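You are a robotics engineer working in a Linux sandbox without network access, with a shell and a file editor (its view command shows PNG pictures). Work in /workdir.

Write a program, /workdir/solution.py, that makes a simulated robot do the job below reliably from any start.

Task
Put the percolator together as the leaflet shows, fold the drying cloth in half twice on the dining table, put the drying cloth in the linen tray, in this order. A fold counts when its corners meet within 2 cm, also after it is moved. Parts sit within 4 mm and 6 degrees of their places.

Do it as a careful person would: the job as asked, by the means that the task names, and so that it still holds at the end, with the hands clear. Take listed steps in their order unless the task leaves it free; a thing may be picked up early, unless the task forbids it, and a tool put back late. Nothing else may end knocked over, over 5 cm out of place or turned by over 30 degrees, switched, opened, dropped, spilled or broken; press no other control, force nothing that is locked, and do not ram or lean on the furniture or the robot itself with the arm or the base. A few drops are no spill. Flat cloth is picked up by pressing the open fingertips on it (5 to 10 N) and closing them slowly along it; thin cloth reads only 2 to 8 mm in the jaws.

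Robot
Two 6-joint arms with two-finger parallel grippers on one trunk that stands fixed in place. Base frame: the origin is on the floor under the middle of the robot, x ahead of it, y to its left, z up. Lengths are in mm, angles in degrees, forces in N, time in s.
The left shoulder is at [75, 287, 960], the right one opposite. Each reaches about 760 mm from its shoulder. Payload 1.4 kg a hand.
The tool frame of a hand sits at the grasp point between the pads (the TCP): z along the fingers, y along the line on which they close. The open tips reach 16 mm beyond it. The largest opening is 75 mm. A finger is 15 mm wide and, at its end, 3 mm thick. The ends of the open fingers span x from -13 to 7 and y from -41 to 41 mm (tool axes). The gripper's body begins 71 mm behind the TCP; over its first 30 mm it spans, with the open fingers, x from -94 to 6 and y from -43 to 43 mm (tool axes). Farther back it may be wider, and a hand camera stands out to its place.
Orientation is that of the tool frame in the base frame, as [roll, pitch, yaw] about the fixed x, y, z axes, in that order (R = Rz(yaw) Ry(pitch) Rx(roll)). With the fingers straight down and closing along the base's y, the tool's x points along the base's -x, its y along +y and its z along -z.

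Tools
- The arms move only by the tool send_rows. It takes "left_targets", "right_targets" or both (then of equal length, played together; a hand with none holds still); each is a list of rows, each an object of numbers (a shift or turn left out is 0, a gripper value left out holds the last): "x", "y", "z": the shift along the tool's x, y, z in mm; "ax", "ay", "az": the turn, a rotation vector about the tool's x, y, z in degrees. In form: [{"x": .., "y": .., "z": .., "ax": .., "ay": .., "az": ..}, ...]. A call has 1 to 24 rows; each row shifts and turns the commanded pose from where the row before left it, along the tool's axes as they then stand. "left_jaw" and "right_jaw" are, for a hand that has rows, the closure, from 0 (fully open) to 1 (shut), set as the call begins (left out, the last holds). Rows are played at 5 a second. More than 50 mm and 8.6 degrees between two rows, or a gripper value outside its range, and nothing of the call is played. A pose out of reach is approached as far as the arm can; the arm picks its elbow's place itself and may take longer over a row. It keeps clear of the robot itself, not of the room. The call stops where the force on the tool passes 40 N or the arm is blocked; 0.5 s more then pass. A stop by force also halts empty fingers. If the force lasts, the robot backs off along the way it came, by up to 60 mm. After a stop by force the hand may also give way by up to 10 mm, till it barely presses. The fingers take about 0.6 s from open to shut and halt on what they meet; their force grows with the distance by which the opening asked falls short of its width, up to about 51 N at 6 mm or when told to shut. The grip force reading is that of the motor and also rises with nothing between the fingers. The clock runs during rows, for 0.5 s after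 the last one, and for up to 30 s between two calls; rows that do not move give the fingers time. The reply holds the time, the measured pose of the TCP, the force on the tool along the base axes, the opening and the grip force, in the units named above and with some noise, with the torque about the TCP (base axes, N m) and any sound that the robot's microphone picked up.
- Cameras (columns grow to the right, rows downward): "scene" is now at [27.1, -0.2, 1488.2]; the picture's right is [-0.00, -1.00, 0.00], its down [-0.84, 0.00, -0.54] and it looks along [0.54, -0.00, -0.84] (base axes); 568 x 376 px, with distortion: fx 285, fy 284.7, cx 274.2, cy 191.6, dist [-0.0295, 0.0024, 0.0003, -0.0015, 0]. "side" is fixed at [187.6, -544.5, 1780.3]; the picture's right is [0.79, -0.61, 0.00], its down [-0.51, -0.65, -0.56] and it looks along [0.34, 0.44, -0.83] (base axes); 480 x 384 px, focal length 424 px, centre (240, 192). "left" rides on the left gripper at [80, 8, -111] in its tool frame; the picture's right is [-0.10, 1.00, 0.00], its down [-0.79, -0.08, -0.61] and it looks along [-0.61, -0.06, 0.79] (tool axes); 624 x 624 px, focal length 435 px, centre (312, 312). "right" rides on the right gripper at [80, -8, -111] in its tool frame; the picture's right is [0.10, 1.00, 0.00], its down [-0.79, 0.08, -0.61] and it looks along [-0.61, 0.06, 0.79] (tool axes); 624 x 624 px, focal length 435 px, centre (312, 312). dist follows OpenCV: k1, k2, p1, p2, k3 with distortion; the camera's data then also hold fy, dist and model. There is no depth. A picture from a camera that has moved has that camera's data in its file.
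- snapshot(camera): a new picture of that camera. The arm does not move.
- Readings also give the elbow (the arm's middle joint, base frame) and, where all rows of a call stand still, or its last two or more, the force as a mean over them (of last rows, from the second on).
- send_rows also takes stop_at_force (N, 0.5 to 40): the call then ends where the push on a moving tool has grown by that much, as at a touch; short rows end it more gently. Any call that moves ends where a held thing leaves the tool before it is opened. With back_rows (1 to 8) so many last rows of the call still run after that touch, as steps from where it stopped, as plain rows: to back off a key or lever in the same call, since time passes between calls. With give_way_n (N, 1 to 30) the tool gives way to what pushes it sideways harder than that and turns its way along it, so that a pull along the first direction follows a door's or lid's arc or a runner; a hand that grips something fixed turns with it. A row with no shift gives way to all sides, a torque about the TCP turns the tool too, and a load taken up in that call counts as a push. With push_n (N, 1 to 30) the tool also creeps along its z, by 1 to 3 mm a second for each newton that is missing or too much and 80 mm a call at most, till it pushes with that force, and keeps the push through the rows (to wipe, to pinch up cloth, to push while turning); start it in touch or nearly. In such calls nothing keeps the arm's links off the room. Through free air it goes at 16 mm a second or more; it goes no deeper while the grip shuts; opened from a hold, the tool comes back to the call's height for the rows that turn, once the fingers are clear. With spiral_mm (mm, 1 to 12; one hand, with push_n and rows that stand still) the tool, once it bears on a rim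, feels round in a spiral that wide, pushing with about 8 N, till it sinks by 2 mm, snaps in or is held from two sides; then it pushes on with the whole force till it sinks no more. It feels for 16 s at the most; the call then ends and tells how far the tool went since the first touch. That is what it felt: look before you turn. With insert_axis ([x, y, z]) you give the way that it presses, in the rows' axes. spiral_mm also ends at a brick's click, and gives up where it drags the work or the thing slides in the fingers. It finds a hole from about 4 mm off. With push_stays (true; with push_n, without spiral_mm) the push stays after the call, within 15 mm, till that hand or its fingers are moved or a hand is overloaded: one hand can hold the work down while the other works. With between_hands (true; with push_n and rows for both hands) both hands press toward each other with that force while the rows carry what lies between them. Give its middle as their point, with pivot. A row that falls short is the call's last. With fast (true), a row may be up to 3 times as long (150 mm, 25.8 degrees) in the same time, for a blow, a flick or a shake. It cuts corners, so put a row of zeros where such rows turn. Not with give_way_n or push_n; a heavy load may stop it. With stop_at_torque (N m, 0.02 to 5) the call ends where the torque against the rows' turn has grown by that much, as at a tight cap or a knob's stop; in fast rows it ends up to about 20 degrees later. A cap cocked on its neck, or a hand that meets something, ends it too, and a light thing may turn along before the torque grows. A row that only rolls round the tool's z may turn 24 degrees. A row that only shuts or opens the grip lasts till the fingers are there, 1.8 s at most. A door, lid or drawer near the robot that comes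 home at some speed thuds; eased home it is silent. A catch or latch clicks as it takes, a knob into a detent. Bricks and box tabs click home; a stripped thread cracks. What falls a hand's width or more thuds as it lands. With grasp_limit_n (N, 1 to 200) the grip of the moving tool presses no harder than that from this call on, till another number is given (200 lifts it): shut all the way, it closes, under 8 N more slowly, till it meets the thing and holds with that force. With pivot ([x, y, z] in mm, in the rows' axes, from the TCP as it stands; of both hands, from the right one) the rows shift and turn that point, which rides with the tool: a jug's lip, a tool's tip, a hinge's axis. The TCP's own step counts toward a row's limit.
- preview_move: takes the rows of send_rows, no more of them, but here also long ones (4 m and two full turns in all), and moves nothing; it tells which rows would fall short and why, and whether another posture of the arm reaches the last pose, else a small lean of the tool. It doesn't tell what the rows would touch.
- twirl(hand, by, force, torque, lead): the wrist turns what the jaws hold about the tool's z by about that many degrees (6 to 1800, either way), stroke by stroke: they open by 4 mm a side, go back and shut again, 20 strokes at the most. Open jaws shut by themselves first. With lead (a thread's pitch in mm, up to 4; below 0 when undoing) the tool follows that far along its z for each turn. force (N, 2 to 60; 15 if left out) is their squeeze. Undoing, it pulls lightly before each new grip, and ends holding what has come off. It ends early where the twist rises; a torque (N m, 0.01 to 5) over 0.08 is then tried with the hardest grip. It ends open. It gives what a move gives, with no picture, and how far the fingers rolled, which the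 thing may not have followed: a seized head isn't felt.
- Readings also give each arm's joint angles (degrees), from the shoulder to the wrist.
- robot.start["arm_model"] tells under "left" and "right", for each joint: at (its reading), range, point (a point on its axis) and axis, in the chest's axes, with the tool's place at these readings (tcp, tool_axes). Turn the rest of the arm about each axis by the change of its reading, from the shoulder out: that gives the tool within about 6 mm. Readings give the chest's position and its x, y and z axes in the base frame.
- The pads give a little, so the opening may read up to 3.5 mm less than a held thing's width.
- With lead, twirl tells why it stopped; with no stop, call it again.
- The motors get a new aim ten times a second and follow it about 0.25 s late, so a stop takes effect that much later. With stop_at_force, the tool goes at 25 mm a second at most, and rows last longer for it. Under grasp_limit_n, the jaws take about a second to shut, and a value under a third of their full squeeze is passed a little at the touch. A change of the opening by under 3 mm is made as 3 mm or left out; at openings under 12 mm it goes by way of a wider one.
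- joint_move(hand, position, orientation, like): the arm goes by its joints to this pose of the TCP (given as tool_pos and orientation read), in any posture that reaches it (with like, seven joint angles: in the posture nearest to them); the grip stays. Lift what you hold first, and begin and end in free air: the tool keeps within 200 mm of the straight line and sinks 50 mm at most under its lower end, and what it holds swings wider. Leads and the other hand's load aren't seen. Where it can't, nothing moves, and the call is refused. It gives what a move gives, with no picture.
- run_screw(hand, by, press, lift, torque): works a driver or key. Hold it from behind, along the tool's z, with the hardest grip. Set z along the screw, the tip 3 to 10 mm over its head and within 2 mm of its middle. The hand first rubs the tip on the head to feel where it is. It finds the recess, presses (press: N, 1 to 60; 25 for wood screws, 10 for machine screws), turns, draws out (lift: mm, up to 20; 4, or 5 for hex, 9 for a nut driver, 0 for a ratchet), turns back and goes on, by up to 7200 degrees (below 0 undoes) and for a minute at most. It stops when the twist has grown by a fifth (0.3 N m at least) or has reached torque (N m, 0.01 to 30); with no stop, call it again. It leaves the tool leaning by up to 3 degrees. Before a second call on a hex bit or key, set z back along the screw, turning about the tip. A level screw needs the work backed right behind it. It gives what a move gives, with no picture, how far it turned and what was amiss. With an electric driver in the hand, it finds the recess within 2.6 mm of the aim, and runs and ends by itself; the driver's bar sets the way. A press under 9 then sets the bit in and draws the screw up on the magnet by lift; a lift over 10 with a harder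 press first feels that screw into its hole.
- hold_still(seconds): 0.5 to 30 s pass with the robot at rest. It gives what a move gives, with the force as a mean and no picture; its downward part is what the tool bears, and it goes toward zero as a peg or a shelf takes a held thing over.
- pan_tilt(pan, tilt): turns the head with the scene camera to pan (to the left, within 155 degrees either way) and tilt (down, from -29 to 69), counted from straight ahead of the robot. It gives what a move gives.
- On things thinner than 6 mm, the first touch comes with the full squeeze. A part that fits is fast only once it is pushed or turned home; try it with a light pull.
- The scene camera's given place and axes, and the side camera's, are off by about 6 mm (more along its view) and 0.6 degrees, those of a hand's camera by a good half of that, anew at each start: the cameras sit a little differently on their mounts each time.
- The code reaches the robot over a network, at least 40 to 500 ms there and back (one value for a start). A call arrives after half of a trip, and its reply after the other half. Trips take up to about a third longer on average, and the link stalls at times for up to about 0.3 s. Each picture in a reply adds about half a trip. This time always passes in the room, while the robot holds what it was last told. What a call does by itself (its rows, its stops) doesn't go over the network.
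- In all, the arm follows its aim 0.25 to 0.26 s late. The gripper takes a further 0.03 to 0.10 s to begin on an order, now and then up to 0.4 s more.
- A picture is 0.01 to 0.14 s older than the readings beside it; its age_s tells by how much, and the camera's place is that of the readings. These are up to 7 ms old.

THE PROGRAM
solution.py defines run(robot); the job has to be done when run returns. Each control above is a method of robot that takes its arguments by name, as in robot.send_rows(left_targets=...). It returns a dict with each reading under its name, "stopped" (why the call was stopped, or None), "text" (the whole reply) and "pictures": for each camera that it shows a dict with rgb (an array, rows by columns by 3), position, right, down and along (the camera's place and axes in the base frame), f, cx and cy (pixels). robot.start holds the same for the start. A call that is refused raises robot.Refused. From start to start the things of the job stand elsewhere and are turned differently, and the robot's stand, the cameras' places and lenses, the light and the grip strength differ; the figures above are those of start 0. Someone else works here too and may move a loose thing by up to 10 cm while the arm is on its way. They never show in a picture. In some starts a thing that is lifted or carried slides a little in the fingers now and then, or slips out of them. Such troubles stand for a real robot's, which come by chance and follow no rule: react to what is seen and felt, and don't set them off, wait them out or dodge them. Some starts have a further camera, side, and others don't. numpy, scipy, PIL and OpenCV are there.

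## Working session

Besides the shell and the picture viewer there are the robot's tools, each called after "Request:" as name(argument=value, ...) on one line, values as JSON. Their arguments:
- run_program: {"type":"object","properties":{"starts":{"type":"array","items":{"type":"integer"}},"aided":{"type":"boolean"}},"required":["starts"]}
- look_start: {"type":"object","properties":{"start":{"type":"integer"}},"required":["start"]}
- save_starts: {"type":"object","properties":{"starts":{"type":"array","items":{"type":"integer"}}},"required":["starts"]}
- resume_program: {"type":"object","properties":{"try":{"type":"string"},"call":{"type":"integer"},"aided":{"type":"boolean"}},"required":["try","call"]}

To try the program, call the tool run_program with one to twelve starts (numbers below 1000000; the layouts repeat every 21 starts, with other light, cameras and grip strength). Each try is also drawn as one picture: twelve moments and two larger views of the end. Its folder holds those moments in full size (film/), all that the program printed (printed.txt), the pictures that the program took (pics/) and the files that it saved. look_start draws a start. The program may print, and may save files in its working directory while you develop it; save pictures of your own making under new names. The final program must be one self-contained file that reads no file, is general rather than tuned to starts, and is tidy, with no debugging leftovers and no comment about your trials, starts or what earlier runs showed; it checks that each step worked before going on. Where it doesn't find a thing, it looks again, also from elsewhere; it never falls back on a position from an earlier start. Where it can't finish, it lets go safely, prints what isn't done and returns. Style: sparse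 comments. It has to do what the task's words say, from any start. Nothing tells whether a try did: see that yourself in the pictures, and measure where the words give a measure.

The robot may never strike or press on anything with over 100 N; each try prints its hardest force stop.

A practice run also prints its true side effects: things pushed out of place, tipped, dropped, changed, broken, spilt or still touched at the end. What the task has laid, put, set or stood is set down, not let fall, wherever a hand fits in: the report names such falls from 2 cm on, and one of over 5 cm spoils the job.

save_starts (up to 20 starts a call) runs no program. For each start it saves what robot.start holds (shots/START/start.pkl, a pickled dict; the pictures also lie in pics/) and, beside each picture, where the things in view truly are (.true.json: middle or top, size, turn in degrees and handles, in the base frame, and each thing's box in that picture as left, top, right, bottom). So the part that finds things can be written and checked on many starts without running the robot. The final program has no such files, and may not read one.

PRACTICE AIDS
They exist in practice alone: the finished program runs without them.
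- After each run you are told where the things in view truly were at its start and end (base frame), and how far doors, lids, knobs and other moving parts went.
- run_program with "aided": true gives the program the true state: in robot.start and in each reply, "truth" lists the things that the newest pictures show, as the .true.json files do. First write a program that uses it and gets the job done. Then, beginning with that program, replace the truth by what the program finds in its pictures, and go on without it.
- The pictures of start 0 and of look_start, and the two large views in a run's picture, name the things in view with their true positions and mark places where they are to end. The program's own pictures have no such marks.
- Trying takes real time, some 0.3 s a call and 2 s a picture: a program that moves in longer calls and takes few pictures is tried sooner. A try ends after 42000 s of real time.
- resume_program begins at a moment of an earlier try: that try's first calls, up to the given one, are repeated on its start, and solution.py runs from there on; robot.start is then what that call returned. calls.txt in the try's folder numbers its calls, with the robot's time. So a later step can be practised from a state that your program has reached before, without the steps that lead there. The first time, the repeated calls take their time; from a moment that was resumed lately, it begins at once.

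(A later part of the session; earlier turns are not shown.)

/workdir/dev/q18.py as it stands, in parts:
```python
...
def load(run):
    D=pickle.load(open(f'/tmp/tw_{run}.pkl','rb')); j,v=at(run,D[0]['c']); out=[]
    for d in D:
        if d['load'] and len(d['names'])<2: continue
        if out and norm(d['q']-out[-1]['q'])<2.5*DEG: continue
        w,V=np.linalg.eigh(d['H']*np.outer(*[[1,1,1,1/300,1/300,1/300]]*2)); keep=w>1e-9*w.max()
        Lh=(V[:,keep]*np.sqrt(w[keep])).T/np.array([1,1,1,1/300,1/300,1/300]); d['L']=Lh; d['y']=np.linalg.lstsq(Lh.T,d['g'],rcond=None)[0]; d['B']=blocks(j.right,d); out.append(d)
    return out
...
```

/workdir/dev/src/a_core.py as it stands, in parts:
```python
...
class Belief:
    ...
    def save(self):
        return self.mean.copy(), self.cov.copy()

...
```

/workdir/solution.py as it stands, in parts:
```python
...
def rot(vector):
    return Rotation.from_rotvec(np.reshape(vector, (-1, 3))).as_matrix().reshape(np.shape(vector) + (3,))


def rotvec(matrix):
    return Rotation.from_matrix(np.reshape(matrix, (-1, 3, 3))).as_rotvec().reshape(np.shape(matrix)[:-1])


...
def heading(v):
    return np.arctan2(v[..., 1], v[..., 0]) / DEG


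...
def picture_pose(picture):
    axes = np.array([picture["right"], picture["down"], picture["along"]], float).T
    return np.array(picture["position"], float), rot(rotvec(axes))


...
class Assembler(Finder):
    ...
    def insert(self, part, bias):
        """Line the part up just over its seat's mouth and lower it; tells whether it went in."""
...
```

Request:
run_program(starts=[196,197,198,199,200,201,202,203,204,205,206,207])

```text
start 196: the program ran to its end; ended at 517 s after 332 calls; force stops 1, the hardest at 46 N; side effects: none; picture: runs/134_start196/film.png
truly, at the start (base frame, mm): coffee pot middle [507.0, -241.0, 807.0], turned 8.0 degrees; pump stem middle [419.0, -374.0, 815.0], turned -141.0 degrees; copper spring middle [511.0, -331.0, 760.0], turned -95.0 degrees; coffee filter cup middle [290.0, -418.0, 770.0], turned 31.0 degrees; spreader plate middle [337.0, -225.0, 757.0], turned -59.0 degrees; coffee pot lid middle [678.0, -346.0, 773.0], turned -96.0 degrees; amber knob middle [310.0, -342.0, 765.0], turned -154.0 degrees; drying cloth middle [425.0, 41.0, 751.0], its own corners [[276.0, -164.0, 751.0], [558.0, -166.0, 751.0], [567.0, 237.0, 751.0], [285.0, 239.0, 751.0]], 100% lying open; dining table top [521.0, 30.0, 750.0], turned -90.0 degrees; linen tray top [513.0, 429.0, 757.0], turned -82.0 degrees
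truly, at the end (base frame, mm): coffee pot middle [530.0, -241.0, 807.0], turned 7.0 degrees; pump stem middle [531.0, -242.0, 819.0], turned -122.0 degrees; copper spring middle [531.0, -242.0, 815.0], turned -76.0 degrees; coffee filter cup middle [531.0, -242.0, 845.0], turned 77.0 degrees; spreader plate middle [532.0, -242.0, 872.0], turned -62.0 degrees; coffee pot lid middle [531.0, -241.0, 881.0], turned -92.0 degrees; amber knob middle [531.0, -241.0, 910.0], turned -127.0 degrees; drying cloth middle [495.0, 451.0, 762.0], its own corners [[581.0, 531.0, 758.0], [571.0, 533.0, 760.0], [572.0, 532.0, 761.0], [570.0, 535.0, 762.0]], 27% lying open; dining table top [521.0, 30.0, 750.0], turned -90.0 degrees; linen tray top [513.0, 429.0, 757.0], turned -82.0 degrees; linen tray middle [513.0, 429.0, 765.0], turned -82.0 degrees
Setback: the hand does not get to the plate.
Done.

start 197: the program ran to its end; ended at 562 s after 313 calls; force stops 0; side effects: none; picture: runs/134_start197/film.png
truly, at the start (base frame, mm): coffee pot middle [490.0, -292.0, 807.0], turned 0.0 degrees; pump stem middle [509.0, -425.0, 815.0], turned -64.0 degrees; copper spring middle [624.0, -312.0, 760.0], turned 56.0 degrees; coffee filter cup middle [337.0, -428.0, 770.0], turned -3.0 degrees; spreader plate middle [353.0, -271.0, 757.0], turned -86.0 degrees; coffee pot lid middle [744.0, -415.0, 773.0], turned -176.0 degrees; amber knob middle [342.0, -354.0, 765.0], turned -100.0 degrees; drying cloth middle [452.0, -20.0, 751.0], its own corners [[303.0, -224.0, 751.0], [584.0, -227.0, 751.0], [595.0, 175.0, 751.0], [313.0, 179.0, 751.0]], 100% lying open; dining table top [571.0, -20.0, 750.0], turned -90.0 degrees; linen tray top [471.0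, 368.0, 757.0], turned -84.0 degrees
truly, at the end (base frame, mm): coffee pot middle [490.0, -292.0, 807.0], turned 0.0 degrees; pump stem middle [491.0, -293.0, 819.0], turned -48.0 degrees; copper spring middle [492.0, -293.0, 815.0], turned 113.0 degrees; coffee filter cup middle [491.0, -293.0, 845.0], turned 23.0 degrees; spreader plate middle [491.0, -293.0, 872.0], turned 179.0 degrees; coffee pot lid middle [492.0, -292.0, 881.0], turned -165.0 degrees; amber knob middle [491.0, -292.0, 910.0], turned -78.0 degrees; drying cloth middle [462.0, 383.0, 762.0], its own corners [[554.0, 452.0, 758.0], [547.0, 454.0, 760.0], [559.0, 448.0, 761.0], [557.0, 449.0, 762.0]], 26% lying open; dining table top [571.0, -20.0, 750.0], turned -90.0 degrees; linen tray top [471.0, 368.0, 757.0], turned -84.0 degrees; linen tray middle [471.0, 368.0, 765.0], turned -84.0 degrees
Done.

start 198: the program ran to its end; ended at 496 s after 331 calls; force stops 0; side effects: none; picture: runs/134_start198/film.png
truly, at the start (base frame, mm): coffee pot middle [454.0, -232.0, 807.0], turned 1.0 degrees; pump stem middle [410.0, -376.0, 815.0], turned -79.0 degrees; copper spring middle [705.0, -376.0, 760.0], turned 97.0 degrees; coffee filter cup middle [659.0, -264.0, 770.0], turned -146.0 degrees; spreader plate middle [306.0, -292.0, 757.0], turned -115.0 degrees; coffee pot lid middle [537.0, -380.0, 773.0], turned -87.0 degrees; amber knob middle [322.0, -377.0, 765.0], turned -147.0 degrees; drying cloth middle [451.0, 44.0, 751.0], its own corners [[290.0, -150.0, 751.0], [570.0, -171.0, 751.0], [605.0, 230.0, 751.0], [325.0, 251.0, 751.0]], 100% lying open; dining table top [521.0, 30.0, 750.0], turned -90.0 degrees; linen tray top [528.0, 390.0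, 757.0], turned -79.0 degrees
truly, at the end (base frame, mm): coffee pot middle [454.0, -232.0, 807.0], turned 1.0 degrees; pump stem middle [458.0, -232.0, 819.0], turned -53.0 degrees; copper spring middle [459.0, -232.0, 815.0], turned 77.0 degrees; coffee filter cup middle [458.0, -232.0, 845.0], turned -152.0 degrees; spreader plate middle [458.0, -232.0, 872.0], turned -100.0 degrees; coffee pot lid middle [456.0, -232.0, 881.0], turned -68.0 degrees; amber knob middle [456.0, -231.0, 910.0], turned -120.0 degrees; drying cloth middle [502.0, 398.0, 762.0], its own corners [[594.0, 472.0, 758.0], [586.0, 473.0, 760.0], [583.0, 472.0, 761.0], [588.0, 474.0, 763.0]], 27% lying open; dining table top [521.0, 30.0, 750.0], turned -90.0 degrees; linen tray top [528.0, 390.0, 757.0], turned -79.0 degrees; linen tray middle [528.0, 390.0, 765.0], turned -79.0 degrees
Done.

start 199: the program ran to its end; ended at 519 s after 366 calls; force stops 0; side effects: none; picture: runs/134_start199/film.png
truly, at the start (base frame, mm): coffee pot middle [439.0, -165.0, 807.0], turned 0.0 degrees; pump stem middle [533.0, -307.0, 815.0], turned -88.0 degrees; copper spring middle [610.0, -173.0, 760.0], turned -75.0 degrees; coffee filter cup middle [391.0, -300.0, 770.0], turned 173.0 degrees; spreader plate middle [302.0, -123.0, 757.0], turned -76.0 degrees; coffee pot lid middle [706.0, -254.0, 773.0], turned 8.0 degrees; amber knob middle [279.0, -277.0, 765.0], turned -35.0 degrees; drying cloth middle [429.0, 120.0, 751.0], its own corners [[288.0, -89.0, 751.0], [569.0, -82.0, 751.0], [564.0, 321.0, 751.0], [283.0, 313.0, 751.0]], 100% lying open; dining table top [521.0, 130.0, 750.0], turned -90.0 degrees; linen tray top [520.0, 511.0, 757.0],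 turned -93.0 degrees; leaflet middle [693.0, 163.0, 883.0], turned -86.0 degrees
truly, at the end (base frame, mm): coffee pot middle [439.0, -165.0, 807.0], turned 0.0 degrees; pump stem middle [441.0, -165.0, 819.0], turned -67.0 degrees; copper spring middle [441.0, -165.0, 815.0], turned -83.0 degrees; coffee filter cup middle [441.0, -165.0, 845.0], turned -167.0 degrees; spreader plate middle [441.0, -165.0, 872.0], turned -93.0 degrees; coffee pot lid middle [440.0, -165.0, 881.0], turned 29.0 degrees; amber knob middle [440.0, -165.0, 910.0], turned -56.0 degrees; drying cloth middle [514.0, 530.0, 762.0], its own corners [[618.0, 578.0, 758.0], [609.0, 582.0, 760.0], [614.0, 579.0, 761.0], [612.0, 582.0, 762.0]], 27% lying open; dining table top [521.0, 130.0, 750.0], turned -90.0 degrees; linen tray top [520.0, 511.0, 757.0], turned -93.0 degrees; linen tray middle [520.0, 511.0, 765.0], turned -93.0 degrees
Setback: the right arm was stopped on its way: stopped in row 5 (right hand): the held thing left the tool; the commanded pose is now the measured one.
Setback: the right arm was stopped on its way: stopped in row 7 (right hand): the held thing left the tool; the commanded pose is now the measured one.
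Done.

start 200: the program ran to its end; ended at 518 s after 320 calls; force stops 0; side effects: none; picture: runs/134_start200/film.png
truly, at the start (base frame, mm): coffee pot middle [409.0, -320.0, 807.0], turned 5.0 degrees; pump stem middle [387.0, -435.0, 815.0], turned -87.0 degrees; copper spring middle [530.0, -322.0, 760.0], turned -108.0 degrees; coffee filter cup middle [260.0, -467.0, 770.0], turned -25.0 degrees; spreader plate middle [255.0, -256.0, 757.0], turned -78.0 degrees; coffee pot lid middle [578.0, -406.0, 773.0], turned -170.0 degrees; amber knob middle [251.0, -361.0, 765.0], turned -64.0 degrees; drying cloth middle [401.0, -11.0, 751.0], its own corners [[270.0, -227.0, 751.0], [551.0, -206.0, 751.0], [525.0, 196.0, 751.0], [245.0, 174.0, 751.0]], 100% lying open; dining table top [471.0, -20.0, 750.0], turned -90.0 degrees; linen tray top [441.0, 362.0, 757.0], turned -91.0 degrees; linen tray middle [441.0, 362.0, 765.0], turned -91.0 degrees
truly, at the end (base frame, mm): coffee pot middle [409.0, -320.0, 807.0], turned 5.0 degrees; pump stem middle [410.0, -321.0, 819.0], turned -68.0 degrees; copper spring middle [411.0, -321.0, 815.0], turned -120.0 degrees; coffee filter cup middle [410.0, -321.0, 845.0], turned 21.0 degrees; spreader plate middle [411.0, -321.0, 872.0], turned -134.0 degrees; coffee pot lid middle [411.0, -320.0, 881.0], turned -161.0 degrees; amber knob middle [411.0, -320.0, 910.0], turned 1.0 degrees; drying cloth middle [434.0, 377.0, 762.0], its own corners [[531.0, 443.0, 758.0], [523.0, 445.0, 760.0], [521.0, 444.0, 762.0], [526.0, 446.0, 764.0]], 27% lying open; dining table top [471.0, -20.0, 750.0], turned -90.0 degrees; linen tray top [441.0, 362.0, 757.0], turned -91.0 degrees; linen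 tray middle [441.0, 362.0, 765.0], turned -91.0 degrees
Done.

start 201: the program ran to its end; ended at 508 s after 354 calls; force stops 0; side effects: none; picture: runs/134_start201/film.png
truly, at the start (base frame, mm): coffee pot middle [463.0, -155.0, 807.0], turned 12.0 degrees; pump stem middle [478.0, -303.0, 815.0], turned -65.0 degrees; copper spring middle [589.0, -136.0, 760.0], turned 115.0 degrees; coffee filter cup middle [268.0, -305.0, 770.0], turned 46.0 degrees; spreader plate middle [301.0, -109.0, 757.0], turned -103.0 degrees; coffee pot lid middle [708.0, -190.0, 773.0], turned 161.0 degrees; amber knob middle [299.0, -194.0, 765.0], turned -120.0 degrees; drying cloth middle [414.0, 125.0, 751.0], its own corners [[275.0, -86.0, 754.0], [555.0, -76.0, 751.0], [547.0, 327.0, 751.0], [266.0, 317.0, 751.0]], 100% lying open; dining table top [521.0, 130.0, 750.0], turned -90.0 degrees; linen tray top [474.0, 523.0, 757.0], turned -96.0 degrees; leaflet middle [696.0, 147.0, 883.0], turned -85.0 degrees
truly, at the end (base frame, mm): coffee pot middle [465.0, -156.0, 807.0], turned 12.0 degrees; pump stem middle [467.0, -156.0, 819.0], turned -43.0 degrees; copper spring middle [468.0, -156.0, 815.0], turned 69.0 degrees; coffee filter cup middle [467.0, -155.0, 845.0], turned 38.0 degrees; spreader plate middle [467.0, -155.0, 872.0], turned -122.0 degrees; coffee pot lid middle [466.0, -155.0, 881.0], turned 171.0 degrees; amber knob middle [467.0, -155.0, 910.0], turned -173.0 degrees; drying cloth middle [472.0, 545.0, 762.0], its own corners [[575.0, 606.0, 758.0], [567.0, 609.0, 760.0], [563.0, 600.0, 761.0], [568.0, 602.0, 762.0]], 27% lying open; dining table top [521.0, 130.0, 750.0], turned -90.0 degrees; linen tray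 top [474.0, 523.0, 757.0], turned -96.0 degrees; linen tray middle [474.0, 523.0, 765.0], turned -96.0 degrees
Done.

start 202: the program ran to its end; ended at 478 s after 343 calls; force stops 0; side effects: none; picture: runs/134_start202/film.png
truly, at the start (base frame, mm): coffee pot middle [439.0, -365.0, 807.0], turned 0.0 degrees; pump stem middle [422.0, -497.0, 815.0], turned -149.0 degrees; copper spring middle [591.0, -331.0, 760.0], turned -139.0 degrees; coffee filter cup middle [297.0, -524.0, 770.0], turned -81.0 degrees; spreader plate middle [298.0, -348.0, 757.0], turned -81.0 degrees; coffee pot lid middle [688.0, -450.0, 773.0], turned 131.0 degrees; amber knob middle [305.0, -447.0, 765.0], turned 81.0 degrees; drying cloth middle [438.0, -80.0, 751.0], its own corners [[284.0, -280.0, 751.0], [564.0, -290.0, 751.0], [586.0, 112.0, 751.0], [304.0, 122.0, 751.0]], 100% lying open; dining table top [521.0, -70.0, 750.0], turned -90.0 degrees; linen tray top [467.0, 276.0, 757.0], turned -96.0 degrees; linen tray middle [467.0, 276.0, 765.0], turned -96.0 degrees
truly, at the end (base frame, mm): coffee pot middle [439.0, -365.0, 807.0], turned 0.0 degrees; pump stem middle [443.0, -366.0, 819.0], turned -131.0 degrees; copper spring middle [444.0, -365.0, 815.0], turned 151.0 degrees; coffee filter cup middle [443.0, -366.0, 845.0], turned -44.0 degrees; spreader plate middle [443.0, -366.0, 872.0], turned -14.0 degrees; coffee pot lid middle [441.0, -366.0, 881.0], turned 132.0 degrees; amber knob middle [442.0, -366.0, 910.0], turned 102.0 degrees; drying cloth middle [461.0, 282.0, 762.0], its own corners [[567.0, 331.0, 758.0], [559.0, 334.0, 760.0], [557.0, 335.0, 761.0], [564.0, 336.0, 763.0]], 28% lying open; dining table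 top [521.0, -70.0, 750.0], turned -90.0 degrees; linen tray top [467.0, 276.0, 757.0], turned -96.0 degrees
Setback: the right arm was stopped on its way: stopped in row 8 (right hand): the held thing left the tool; the commanded pose is now the measured one.
Done.

start 203: the program ran to its end; ended at 455 s after 322 calls; force stops 0; side effects: none; picture: runs/134_start203/film.png
truly, at the start (base frame, mm): coffee pot middle [443.0, -269.0, 807.0], turned -1.0 degrees; pump stem middle [530.0, -390.0, 815.0], turned -69.0 degrees; copper spring middle [561.0, -259.0, 760.0], turned 77.0 degrees; coffee filter cup middle [286.0, -436.0, 770.0], turned -164.0 degrees; spreader plate middle [286.0, -257.0, 757.0], turned 105.0 degrees; coffee pot lid middle [667.0, -417.0, 773.0], turned -93.0 degrees; amber knob middle [390.0, -364.0, 765.0], turned -108.0 degrees; drying cloth middle [412.0, 1.0, 751.0], its own corners [[253.0, -195.0, 751.0], [533.0, -213.0, 751.0], [564.0, 189.0, 751.0], [283.0, 206.0, 751.0]], 100% lying open; dining table top [521.0, -20.0, 750.0], turned -90.0 degrees; linen tray top [466.0, 351.0, 757.0], turned -82.0 degrees
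truly, at the end (base frame, mm): coffee pot middle [443.0, -269.0, 807.0], turned -1.0 degrees; pump stem middle [445.0, -270.0, 819.0], turned -53.0 degrees; copper spring middle [444.0, -269.0, 815.0], turned 48.0 degrees; coffee filter cup middle [445.0, -270.0, 845.0], turned -128.0 degrees; spreader plate middle [446.0, -270.0, 872.0], turned 49.0 degrees; coffee pot lid middle [444.0, -270.0, 881.0], turned -78.0 degrees; amber knob middle [444.0, -270.0, 910.0], turned -72.0 degrees; drying cloth middle [451.0, 368.0, 762.0], its own corners [[545.0, 437.0, 758.0], [537.0, 439.0, 760.0], [544.0, 435.0, 761.0], [545.0, 437.0, 763.0]], 27% lying open; dining table top [521.0, -20.0, 750.0], turned -90.0 degrees; linen tray top [466.0, 351.0, 757.0], turned -82.0 degrees; linen tray middle [466.0, 351.0, 765.0], turned -82.0 degrees
Done.

start 204: the program ran to its end; ended at 610 s after 379 calls; force stops 0; side effects: none; picture: runs/134_start204/film.png
truly, at the start (base frame, mm): coffee pot middle [435.0, -353.0, 807.0], turned 12.0 degrees; pump stem middle [692.0, -374.0, 815.0], turned 28.0 degrees; copper spring middle [301.0, -282.0, 760.0], turned 6.0 degrees; coffee filter cup middle [345.0, -510.0, 770.0], turned -155.0 degrees; spreader plate middle [282.0, -351.0, 757.0], turned 24.0 degrees; coffee pot lid middle [573.0, -501.0, 773.0], turned 179.0 degrees; amber knob middle [295.0, -421.0, 765.0], turned -81.0 degrees; drying cloth middle [457.0, -56.0, 751.0], its own corners [[312.0, -263.0, 751.0], [593.0, -261.0, 751.0], [596.0, 142.0, 751.0], [314.0, 140.0, 751.0]], 100% lying open; dining table top [521.0, -70.0, 750.0], turned -90.0 degrees; linen tray top [491.0, 305.0, 757.0], turned -108.0 degrees; linen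 tray middle [491.0, 305.0, 765.0], turned -108.0 degrees
truly, at the end (base frame, mm): coffee pot middle [436.0, -353.0, 807.0], turned 12.0 degrees; pump stem middle [437.0, -353.0, 819.0], turned 28.0 degrees; copper spring middle [438.0, -353.0, 815.0], turned -5.0 degrees; coffee filter cup middle [437.0, -354.0, 845.0], turned -126.0 degrees; spreader plate middle [437.0, -354.0, 872.0], turned 104.0 degrees; coffee pot lid middle [438.0, -353.0, 881.0], turned -169.0 degrees; amber knob middle [438.0, -353.0, 910.0], turned -62.0 degrees; drying cloth middle [473.0, 329.0, 762.0], its own corners [[585.0, 352.0, 758.0], [578.0, 359.0, 760.0], [581.0, 370.0, 761.0], [581.0, 371.0, 763.0]], 27% lying open; dining table top [521.0, -70.0, 750.0], turned -90.0 degrees; linen tray top [491.0, 305.0, 757.0], turned -108.0 degrees
Setback: the pot is not where it was.
Done.

start 205: the program ran to its end; ended at 640 s after 357 calls; force stops 0; side effects: none; picture: runs/134_start205/film.png
truly, at the start (base frame, mm): coffee pot middle [496.0, -295.0, 807.0], turned 9.0 degrees; pump stem middle [468.0, -444.0, 815.0], turned -78.0 degrees; copper spring middle [665.0, -277.0, 760.0], turned 85.0 degrees; coffee filter cup middle [365.0, -463.0, 770.0], turned -82.0 degrees; spreader plate middle [346.0, -265.0, 757.0], turned -80.0 degrees; coffee pot lid middle [767.0, -355.0, 773.0], turned -67.0 degrees; amber knob middle [342.0, -349.0, 765.0], turned 96.0 degrees; drying cloth middle [505.0, -23.0, 751.0], its own corners [[378.0, -241.0, 751.0], [657.0, -215.0, 751.0], [626.0, 186.0, 751.0], [346.0, 160.0, 751.0]], 100% lying open; dining table top [571.0, -20.0, 750.0], turned -90.0 degrees; linen tray top [510.0, 322.0, 757.0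], turned -92.0 degrees; linen tray middle [510.0, 322.0, 765.0], turned -92.0 degrees
truly, at the end (base frame, mm): coffee pot middle [496.0, -295.0, 807.0], turned 9.0 degrees; pump stem middle [498.0, -294.0, 819.0], turned -58.0 degrees; copper spring middle [498.0, -294.0, 815.0], turned 36.0 degrees; coffee filter cup middle [498.0, -294.0, 845.0], turned -53.0 degrees; spreader plate middle [498.0, -294.0, 872.0], turned -115.0 degrees; coffee pot lid middle [497.0, -296.0, 881.0], turned -62.0 degrees; amber knob middle [498.0, -296.0, 910.0], turned 128.0 degrees; drying cloth middle [500.0, 341.0, 762.0], its own corners [[602.0, 404.0, 758.0], [594.0, 406.0, 760.0], [591.0, 398.0, 761.0], [594.0, 402.0, 763.0]], 27% lying open; dining table top [571.0, -20.0, 750.0], turned -90.0 degrees; linen tray top [510.0, 322.0, 757.0], turned -92.0 degrees
Done.

start 206: the program ran to its end; ended at 639 s after 347 calls; force stops 0; side effects: none; picture: runs/134_start206/film.png
truly, at the start (base frame, mm): coffee pot middle [499.0, -245.0, 807.0], turned 0.0 degrees; pump stem middle [492.0, -393.0, 815.0], turned -61.0 degrees; copper spring middle [652.0, -221.0, 760.0], turned 150.0 degrees; coffee filter cup middle [367.0, -369.0, 770.0], turned -5.0 degrees; spreader plate middle [362.0, -236.0, 757.0], turned -90.0 degrees; coffee pot lid middle [634.0, -376.0, 773.0], turned 157.0 degrees; amber knob middle [335.0, -303.0, 765.0], turned -93.0 degrees; drying cloth middle [488.0, 49.0, 751.0], its own corners [[350.0, -162.0, 751.0], [631.0, -151.0, 751.0], [620.0, 252.0, 751.0], [339.0, 240.0, 751.0]], 100% lying open; dining table top [571.0, 30.0, 750.0], turned -90.0 degrees; linen tray top [508.0, 390.0, 757.0], turned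 -96.0 degrees
truly, at the end (base frame, mm): coffee pot middle [499.0, -245.0, 807.0], turned 0.0 degrees; pump stem middle [502.0, -245.0, 819.0], turned -42.0 degrees; copper spring middle [503.0, -245.0, 815.0], turned 119.0 degrees; coffee filter cup middle [502.0, -245.0, 845.0], turned 17.0 degrees; spreader plate middle [503.0, -245.0, 872.0], turned -69.0 degrees; coffee pot lid middle [501.0, -245.0, 881.0], turned 172.0 degrees; amber knob middle [500.0, -244.0, 910.0], turned -75.0 degrees; drying cloth middle [500.0, 408.0, 762.0], its own corners [[604.0, 461.0, 758.0], [597.0, 464.0, 759.0], [603.0, 452.0, 761.0], [601.0, 457.0, 762.0]], 27% lying open; dining table top [571.0, 30.0, 750.0], turned -90.0 degrees; linen tray top [508.0, 390.0, 757.0], turned -96.0 degrees; linen tray middle [508.0, 390.0, 765.0], turned -96.0 degrees
Done.

start 207: the program ran to its end; ended at 517 s after 318 calls; force stops 0; side effects: none; picture: runs/134_start207/film.png
truly, at the start (base frame, mm): coffee pot middle [437.0, -325.0, 807.0], turned 0.0 degrees; pump stem middle [499.0, -453.0, 815.0], turned -41.0 degrees; copper spring middle [386.0, -228.0, 760.0], turned 151.0 degrees; coffee filter cup middle [295.0, -472.0, 770.0], turned 66.0 degrees; spreader plate middle [260.0, -292.0, 757.0], turned 141.0 degrees; coffee pot lid middle [645.0, -385.0, 773.0], turned 121.0 degrees; amber knob middle [284.0, -394.0, 765.0], turned 105.0 degrees; drying cloth middle [454.0, -6.0, 751.0], its own corners [[299.0, -206.0, 751.0], [580.0, -217.0, 751.0], [602.0, 185.0, 751.0], [320.0, 196.0, 751.0]], 100% lying open; dining table top [521.0, -20.0, 750.0], turned -90.0 degrees; linen tray top [509.0, 374.0, 757.0], turned -81.0 degrees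; linen tray middle [509.0, 374.0, 765.0], turned -81.0 degrees
truly, at the end (base frame, mm): coffee pot middle [437.0, -325.0, 807.0], turned 0.0 degrees; pump stem middle [439.0, -326.0, 819.0], turned -26.0 degrees; copper spring middle [439.0, -325.0, 815.0], turned 136.0 degrees; coffee filter cup middle [438.0, -325.0, 845.0], turned 98.0 degrees; spreader plate middle [439.0, -326.0, 872.0], turned 85.0 degrees; coffee pot lid middle [438.0, -326.0, 881.0], turned 115.0 degrees; amber knob middle [438.0, -326.0, 910.0], turned 143.0 degrees; drying cloth middle [497.0, 388.0, 762.0], its own corners [[582.0, 466.0, 758.0], [575.0, 467.0, 760.0], [576.0, 465.0, 761.0], [579.0, 469.0, 762.0]], 27% lying open; dining table top [521.0, -20.0, 750.0], turned -90.0 degrees; linen tray top [509.0, 374.0, 757.0], turned -81.0 degrees; linen tray middle [509.0, 374.0, 765.0], turned -81.0 degrees
Done.
```

```bash
cd /workdir && cat runs/134_start196/printed.txt; grep -v "send_rows$\|snapshot$" runs/134_start196/calls.txt | head; ls runs/134_start196/pics | grep png | tr '\n' ' '; echo; cat runs/134_start196/pics/$(ls runs/134_start196/pics | grep json | sed -n 30p)
```

```text
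Setback: the hand does not get to the plate.
Done.
000_left.png 000_right.png 000_scene.png 000_side.png 004_left.png 006_left.png 008_left.png 012_right.png 014_right.png 017_right.png 018_scene.png 020_right.png 023_right.png 025_right.png 029_right.png 031_right.png 034_right.png 041_right.png 044_right.png 046_right.png 048_right.png 051_right.png 053_right.png 056_right.png 058_right.png 061_right.png 063_right.png 067_right.png 071_right.png 073_right.png 075_right.png 080_right.png 083_right.png 086_right.png 088_right.png 090_right.png 093_right.png 095_right.png 097_right.png 101_right.png 105_right.png 107_right.png 109_right.png 115_right.png 118_right.png 120_right.png 122_right.png 125_right.png 127_right.png 129_right.png 131_right.png 134_right.png 136_right.png 139_right.png 143_right.png 145_right.png 147_right.png 158_right.png 160_right.png 162_right.png 168_right.png 170_right.png 172_right.png 175_right.png 177_right.png 179_right.png 181_right.png 185_right.png 188_right.png 190_right.png 192_right.png 200_right.png 202_right.png 205_right.png 207_right.png 209_right.png 211_right.png 213_right.png 215_right.png 218_right.png 221_right.png 224_right.png 226_right.png 228_right.png 236_right.png 238_right.png 241_right.png 243_right.png 245_right.png 247_right.png 249_right.png 251_right.png 253_right.png 257_right.png 258_right.png 260_scene.png 263_left.png 265_left.png 269_right.png 271_left.png 272_right.png 285_left.png 286_right.png 303_scene.png 314_left.png 330_scene.png 333_left.png 347_left.png 364_scene.png 374_scene.png 
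{"position": [412.6, -354.2, 884.7], "right": [-0.0042, 0.9772, 0.2122], "down": [0.6848, -0.1519, 0.7128], "along": [0.7287, 0.1483, -0.6685], "f": 434.8, "cx": 312.0, "cy": 312.0, "age_s": 0.019}
```

View /workdir/runs/134_start196/film.png

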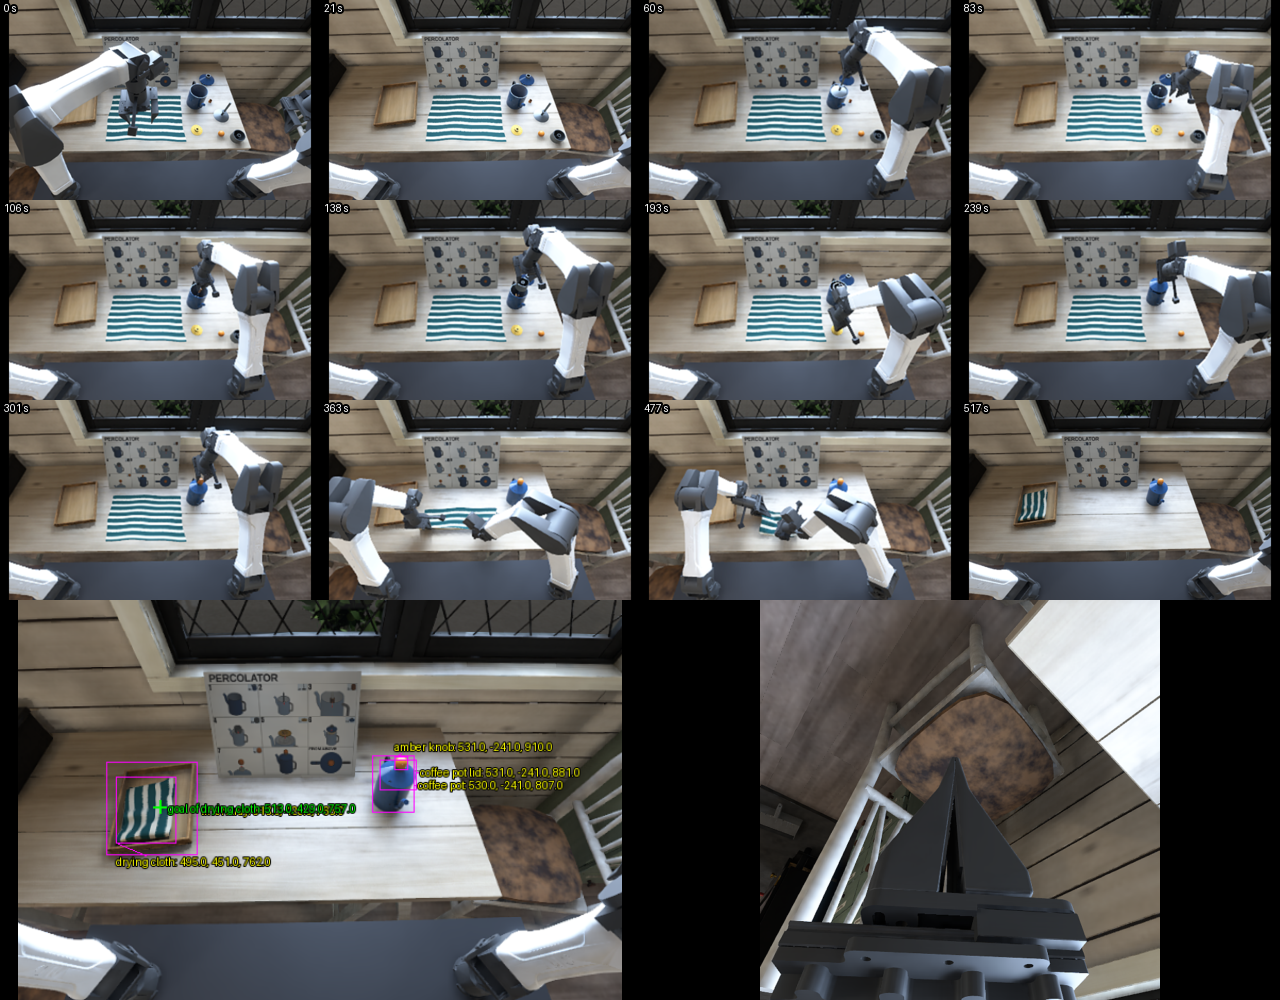

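```bash
cd /workdir && cat > dev/mont.py <<'EOF'
import sys,glob,json
from PIL import Image, ImageDraw
run,cols,size=sys.argv[1],int(sys.argv[2]),int(sys.argv[3])
ims=[]
for n in sys.argv[4:]:
    f=glob.glob(f'runs/{run}/pics/{int(n):03d}_*.png')[0]
    im=Image.open(f).convert('RGB')
    if 'scene' not in f and 'side' not in f: im=im.rotate(180)
    im=im.resize((size,size*im.size[1]//im.size[0])); ImageDraw.Draw(im).text((4,4),f.split('/')[-1],fill=(255,0,0)); ims.append(im)
    j=json.load(open(f[:-4]+'.json')); print(n,j['position'],j['along'])
m=Image.new('RGB',(size*cols,size*((len(ims)+cols-1)//cols)))
for i,im in enumerate(ims): m.paste(im,(i%cols*size,i//cols*size))
m.save('pics/m.png')
EOF
python3 dev/mont.py 134_start196 4 380 136 139 143 145 147 158 160 162 168 170 172 175; sed -n 118,150p runs/134_start196/calls.txt | tr '\n' ';'
```

```text
136 [403.1, -263.1, 964.4] [0.759, 0.1595, -0.6313]
139 [402.8, -263.0, 1045.2] [0.7568, 0.1592, -0.634]
143 [247.1, -255.9, 910.7] [0.6725, 0.2496, -0.6967]
145 [246.6, -256.8, 889.0] [0.6745, 0.2462, -0.6961]
147 [257.9, -255.4, 874.6] [0.7239, 0.2443, -0.6453]
158 [240.3, -261.4, 910.4] [0.6391, 0.2532, -0.7263]
160 [243.8, -258.4, 882.8] [0.6687, 0.2525, -0.6993]
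162 [243.7, -258.3, 867.4] [0.6694, 0.2524, -0.6987]
168 [244.3, -258.1, 894.3] [0.669, 0.2396, -0.7036]
170 [411.9, -264.1, 1023.1] [0.6956, 0.154, -0.7017]
172 [436.3, -263.3, 1008.2] [0.6964, 0.1544, -0.7008]
175 [435.9, -264.6, 1002.3] [0.6902, 0.1535, -0.7072]
118 166.4 s send_rows;119 166.6 s snapshot;120 168.4 s send_rows;121 168.6 s snapshot;122 170.1 s send_rows;123 170.3 s snapshot;124 171.8 s send_rows;125 173.2 s send_rows;126 174.5 s send_rows;127 175.6 s send_rows;128 176.9 s send_rows;129 179.4 s send_rows;130 181.0 s send_rows;131 182.8 s send_rows;132 183.0 s snapshot;133 184.7 s send_rows;134 184.8 s snapshot;135 186.5 s send_rows;136 186.7 s snapshot;137 188.0 s send_rows;138 189.1 s send_rows;139 192.6 s send_rows;140 194.1 s send_rows;141 194.3 s snapshot;142 197.8 s send_rows;143 198.0 s snapshot;144 200.7 s send_rows;145 200.9 s snapshot;146 203.2 s send_rows;147 203.4 s snapshot;148 205.6 s send_rows;149 205.8 s snapshot;150 208.1 s send_rows;
```

View /workdir/pics/m.png

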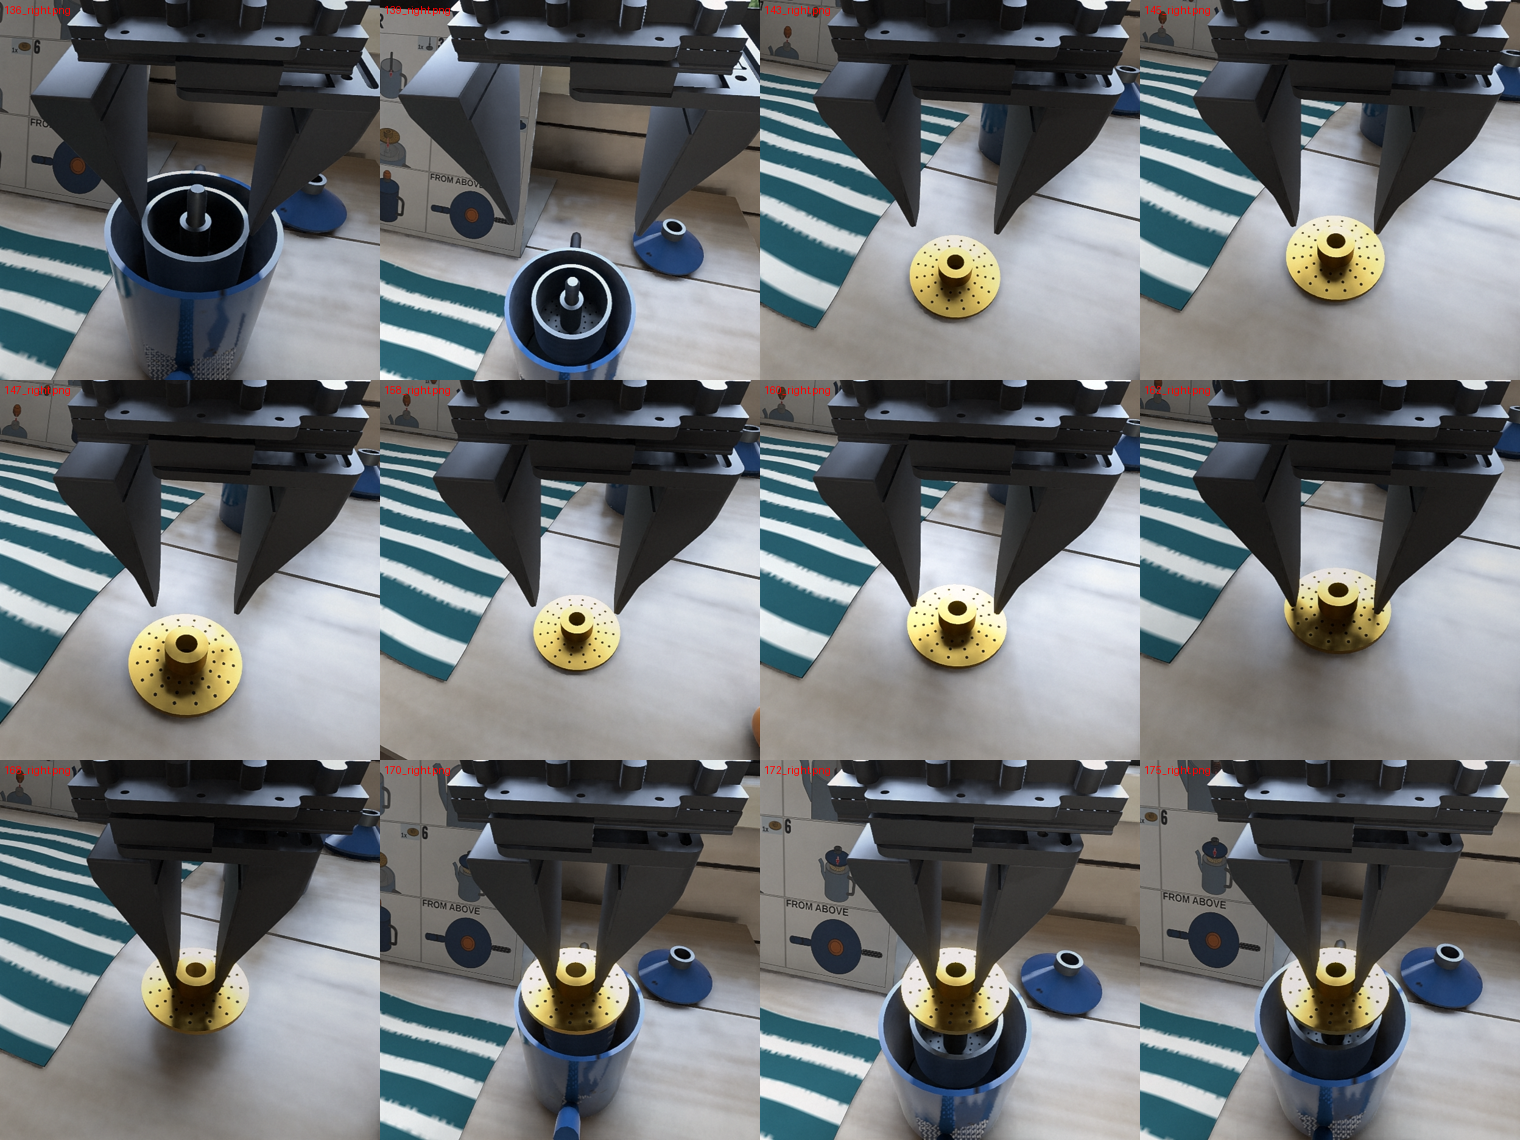

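```bash
cd /workdir && cat > /tmp/g1.py <<'EOF'
import json,numpy as np,glob,sys
sys.path.insert(0,'/workdir')
import solution as S
np.set_printoptions(precision=1,suppress=True)
def cam(n):
    j=json.load(open(glob.glob(f'runs/134_start196/pics/{n:03d}_right.json')[0])); return S.picture_pose(j)
M=np.array([[0.10,1,0],[-0.79,0.08,-0.61],[-0.61,0.06,0.79]]).T; M=S.rot(S.rotvec(M))
for n in (143,145,147,160,162):
    p,R=cam(n); Rt=R@M.T; t=p-Rt@[80,-8,-111]
    print(n,'tcp',t,'z axis',(Rt[:,2]*100),'yaw',S.heading(-Rt[:,0]).round(1))
    for q in ([-94,-43,-71],[-94,0,-71],[-94,43,-71],[-94,0,-57],[-94,30,-57],[-94,-30,-57]):
        w=t+Rt@q; print('    ',q,w,'in pot frame',(w-[508.5,-241,750])@S.rot(S.UP*8*S.DEG))
EOF
python3 /tmp/g1.py; python3 - <<'EOF'
import json,glob
f=sorted(glob.glob('/workdir/shots/*/pics/*.true.json')+glob.glob('/workdir/shots/*/*.true.json'))[0]
for t in json.load(open(f)) if isinstance(json.load(open(f)),list) else json.load(open(f)).get('things',[]):
    if t['name']=='coffee pot': print(t)
EOF
```

```text
143 tcp [ 336.5 -222.6  812.2] z axis [ 13.    5.7 -99. ] yaw 14.0
     [-94, -43, -71] [ 428.  -245.8  894.7] in pot frame [-80.3   6.5 144.7]
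     [-94, 0, -71] [ 417.5 -204.1  895.7] in pot frame [-85.   49.2 145.7]
     [-94, 43, -71] [ 406.9 -162.4  896.7] in pot frame [-89.7  91.9 146.7]
     [-94, 0, -57] [ 419.3 -203.3  881.9] in pot frame [-83.1  49.8 131.9]
     [-94, 30, -57] [ 411.9 -174.2  882.6] in pot frame [-86.3  79.6 132.6]
     [-94, -30, -57] [ 426.7 -232.4  881.2] in pot frame [-79.8  19.9 131.2]
145 tcp [ 336.2 -224.   790.6] z axis [ 13.2   5.4 -99. ] yaw 13.9
     [-94, -43, -71] [ 427.6 -247.2  873.3] in pot frame [-81.    5.1 123.3]
     [-94, 0, -71] [ 417.2 -205.5  874.2] in pot frame [-85.5  47.9 124.2]
     [-94, 43, -71] [ 406.7 -163.8  875.1] in pot frame [-90.1  90.6 125.1]
     [-94, 0, -57] [ 419.  -204.7  860.4] in pot frame [-83.6  48.4 110.4]
     [-94, 30, -57] [ 411.7 -175.6  861. ] in pot frame [-86.7  78.2 111. ]
     [-94, -30, -57] [ 426.3 -233.8  859.7] in pot frame [-80.4  18.6 109.7]
147 tcp [ 354.5 -222.8  783. ] z axis [ 20.4   5.5 -97.8] yaw 13.9
     [-94, -43, -71] [ 439.6 -246.4  872. ] in pot frame [-69.    4.2 122. ]
     [-94, 0, -71] [ 429.3 -204.7  872.2] in pot frame [-73.4  47.  122.2]
     [-94, 43, -71] [ 418.9 -163.   872.4] in pot frame [-77.8  89.7 122.4]
     [-94, 0, -57] [ 432.1 -203.9  858.5] in pot frame [-70.5  47.3 108.5]
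     [-94, 30, -57] [ 424.9 -174.8  858.7] in pot frame [-73.6  77.2 108.7]
     [-94, -30, -57] [ 439.3 -233.   858.4] in pot frame [-67.4  17.5 108.4]
160 tcp [ 332.6 -224.7  784. ] z axis [ 12.4   6.4 -99. ] yaw 13.7
     [-94, -43, -71] [ 424.7 -248.8  865.6] in pot frame [-84.1   3.9 115.6]
     [-94, 0, -71] [ 414.3 -207.1  867.1] in pot frame [-88.6  46.7 117.1]
     [-94, 43, -71] [ 403.9 -165.4  868.5] in pot frame [-93.1  89.4 118.5]
     [-94, 0, -57] [ 416.  -206.2  853.2] in pot frame [-86.8  47.3 103.2]
     [-94, 30, -57] [ 408.8 -177.1  854.2] in pot frame [-89.9  77.1 104.2]
     [-94, -30, -57] [ 423.3 -235.3  852.2] in pot frame [-83.6  17.5 102.2]
162 tcp [ 332.6 -224.6  768.7] z axis [ 12.5   6.4 -99. ] yaw 13.7
     [-94, -43, -71] [ 424.6 -248.8  850.4] in pot frame [-84.2   4.  100.4]
     [-94, 0, -71] [ 414.2 -207.1  851.8] in pot frame [-88.7  46.7 101.8]
     [-94, 43, -71] [ 403.8 -165.4  853.2] in pot frame [-93.1  89.5 103.2]
     [-94, 0, -57] [ 416.  -206.2  838. ] in pot frame [-86.8  47.4  88. ]
     [-94, 30, -57] [ 408.7 -177.1  838.9] in pot frame [-89.9  77.2  88.9]
     [-94, -30, -57] [ 423.2 -235.3  837. ] in pot frame [-83.7  17.5  87. ]
{'name': 'coffee pot', 'centre': [544.0, -252.0, 807.0], 'size': [178.0, 94.0, 115.0], 'yaw': 20.0, 'tilt': 0, 'foot_top_z': [750.0, 865.0], 'box': [0, 358, 91, 458]}
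```

```bash
cd /workdir && cat dev/lib.py | head -60; ls runs | sed 's/_start.*//' | uniq -c | tail -20
```

```text
import glob,pickle,json,sys,time
for _f in sorted(glob.glob('/workdir/dev/src/[a-y]_*.py')): exec(compile(open(_f).read(),_f,'exec'))
sys.path.insert(0,'/workdir/dev')
from mont import mont
np.set_printoptions(suppress=True,precision=2,linewidth=170)
NAMES={'coffee pot':'pot','pump stem':'stem','copper spring':'spring','coffee filter cup':'cup','spreader plate':'plate','coffee pot lid':'lid','amber knob':'knob'}
def things(st):
    T={}
    for f in glob.glob(f'/workdir/shots/{st}/pics/*.true.json'):
        for t in json.load(open(f))['things']: T[NAMES.get(t['name'],t['name'])]=t
    return T
def start(st): return pickle.load(open(f'/workdir/shots/{st}/start.pkl','rb'))
def draw(view,bodies,covers,k=1):
    im=cv2.resize(view.rgb[...,::-1],None,fx=k,fy=k,interpolation=cv2.INTER_CUBIC)
    for b in bodies:
        o=Outline(view,b,covers if b.name!='fingers' else [])
        if len(o.points):
            for x in o.projected()[0]: cv2.circle(im,tuple(np.int32(((x+.5)*k-.5)*16)),10,(0,0,255),-1,shift=4)
    return im
def at(run,call,cls=None):
    """state just before a snapshot was processed, and its view"""
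    d=glob.glob(f'/workdir/runs/{run}')[0]; st,cam,pic,T=_load(f'{d}/s{call:03d}.pkl'); cls=cls or globals().get('Job') or globals().get('Folder') or Assembler; j=cls.__new__(cls); vars(j).update(st)
    for f in j.fingers.values(): f.__init__(f.arm)
    for p in j.parts.values(): vars(p).setdefault('upset',False); vars(p).setdefault('toppled',False)
    S=sorted(glob.glob(d+'/s[0-9]*.pkl')); P=[p for p in sorted(glob.glob(d+'/pics/*.png')) if '/000_' not in p][-len(S):]
    pic['rgb']=cv2.imread(P[S.index(f'{d}/s{call:03d}.pkl')])[...,::-1]; j.T=T
    return j,View(pic,cam,j.belief,j.arms.get(cam))
      1 115
      4 116
      4 117
      4 118
     12 119
      1 120
      1 121
      1 122
      1 123
     12 124
     12 125
     12 126
      8 127
      6 128
      1 129
      1 130
      1 131
      1 132
     12 133
     12 134
```

```bash
cd /workdir && mv dev/mont.py dev/mp.py; ls dev/__pycache__ | head; ls mont.py 2>&1; grep -rn "mont(" --include=*.py . | grep -v "^./runs" | head -8
```

```text
ls: cannot access 'mont.py': No such file or directory
./vv.py:8:mont(ims,'pics/m.png',cols,size,sys.argv[7:])
./dev/q5.py:11:mont(ims,'/workdir/pics/m.png',cols,size,labs)
./dev/p9.py:12:mont(ims,'/workdir/pics/m.png',3)
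./dev/cv.py:10:mont(ims,'/workdir/pics/m.png',cols,None,[f.split('/')[-1][:3] for f in fs])
./dev/t1.py:17:mont(ims,'/workdir/pics/m.png',4,400)
./dev/q3.py:10:mont(ims,'/workdir/pics/m.png',cols,size,labs)
./dev/mv.py:12:mont(ims,'/workdir/pics/m.png',c,s,names)
./dev/f8.py:27:    mont(ims+[sc,sd],'/workdir/pics/m.png',2)ls: cannot access 'dev/__pycache__': No such file or directory
```

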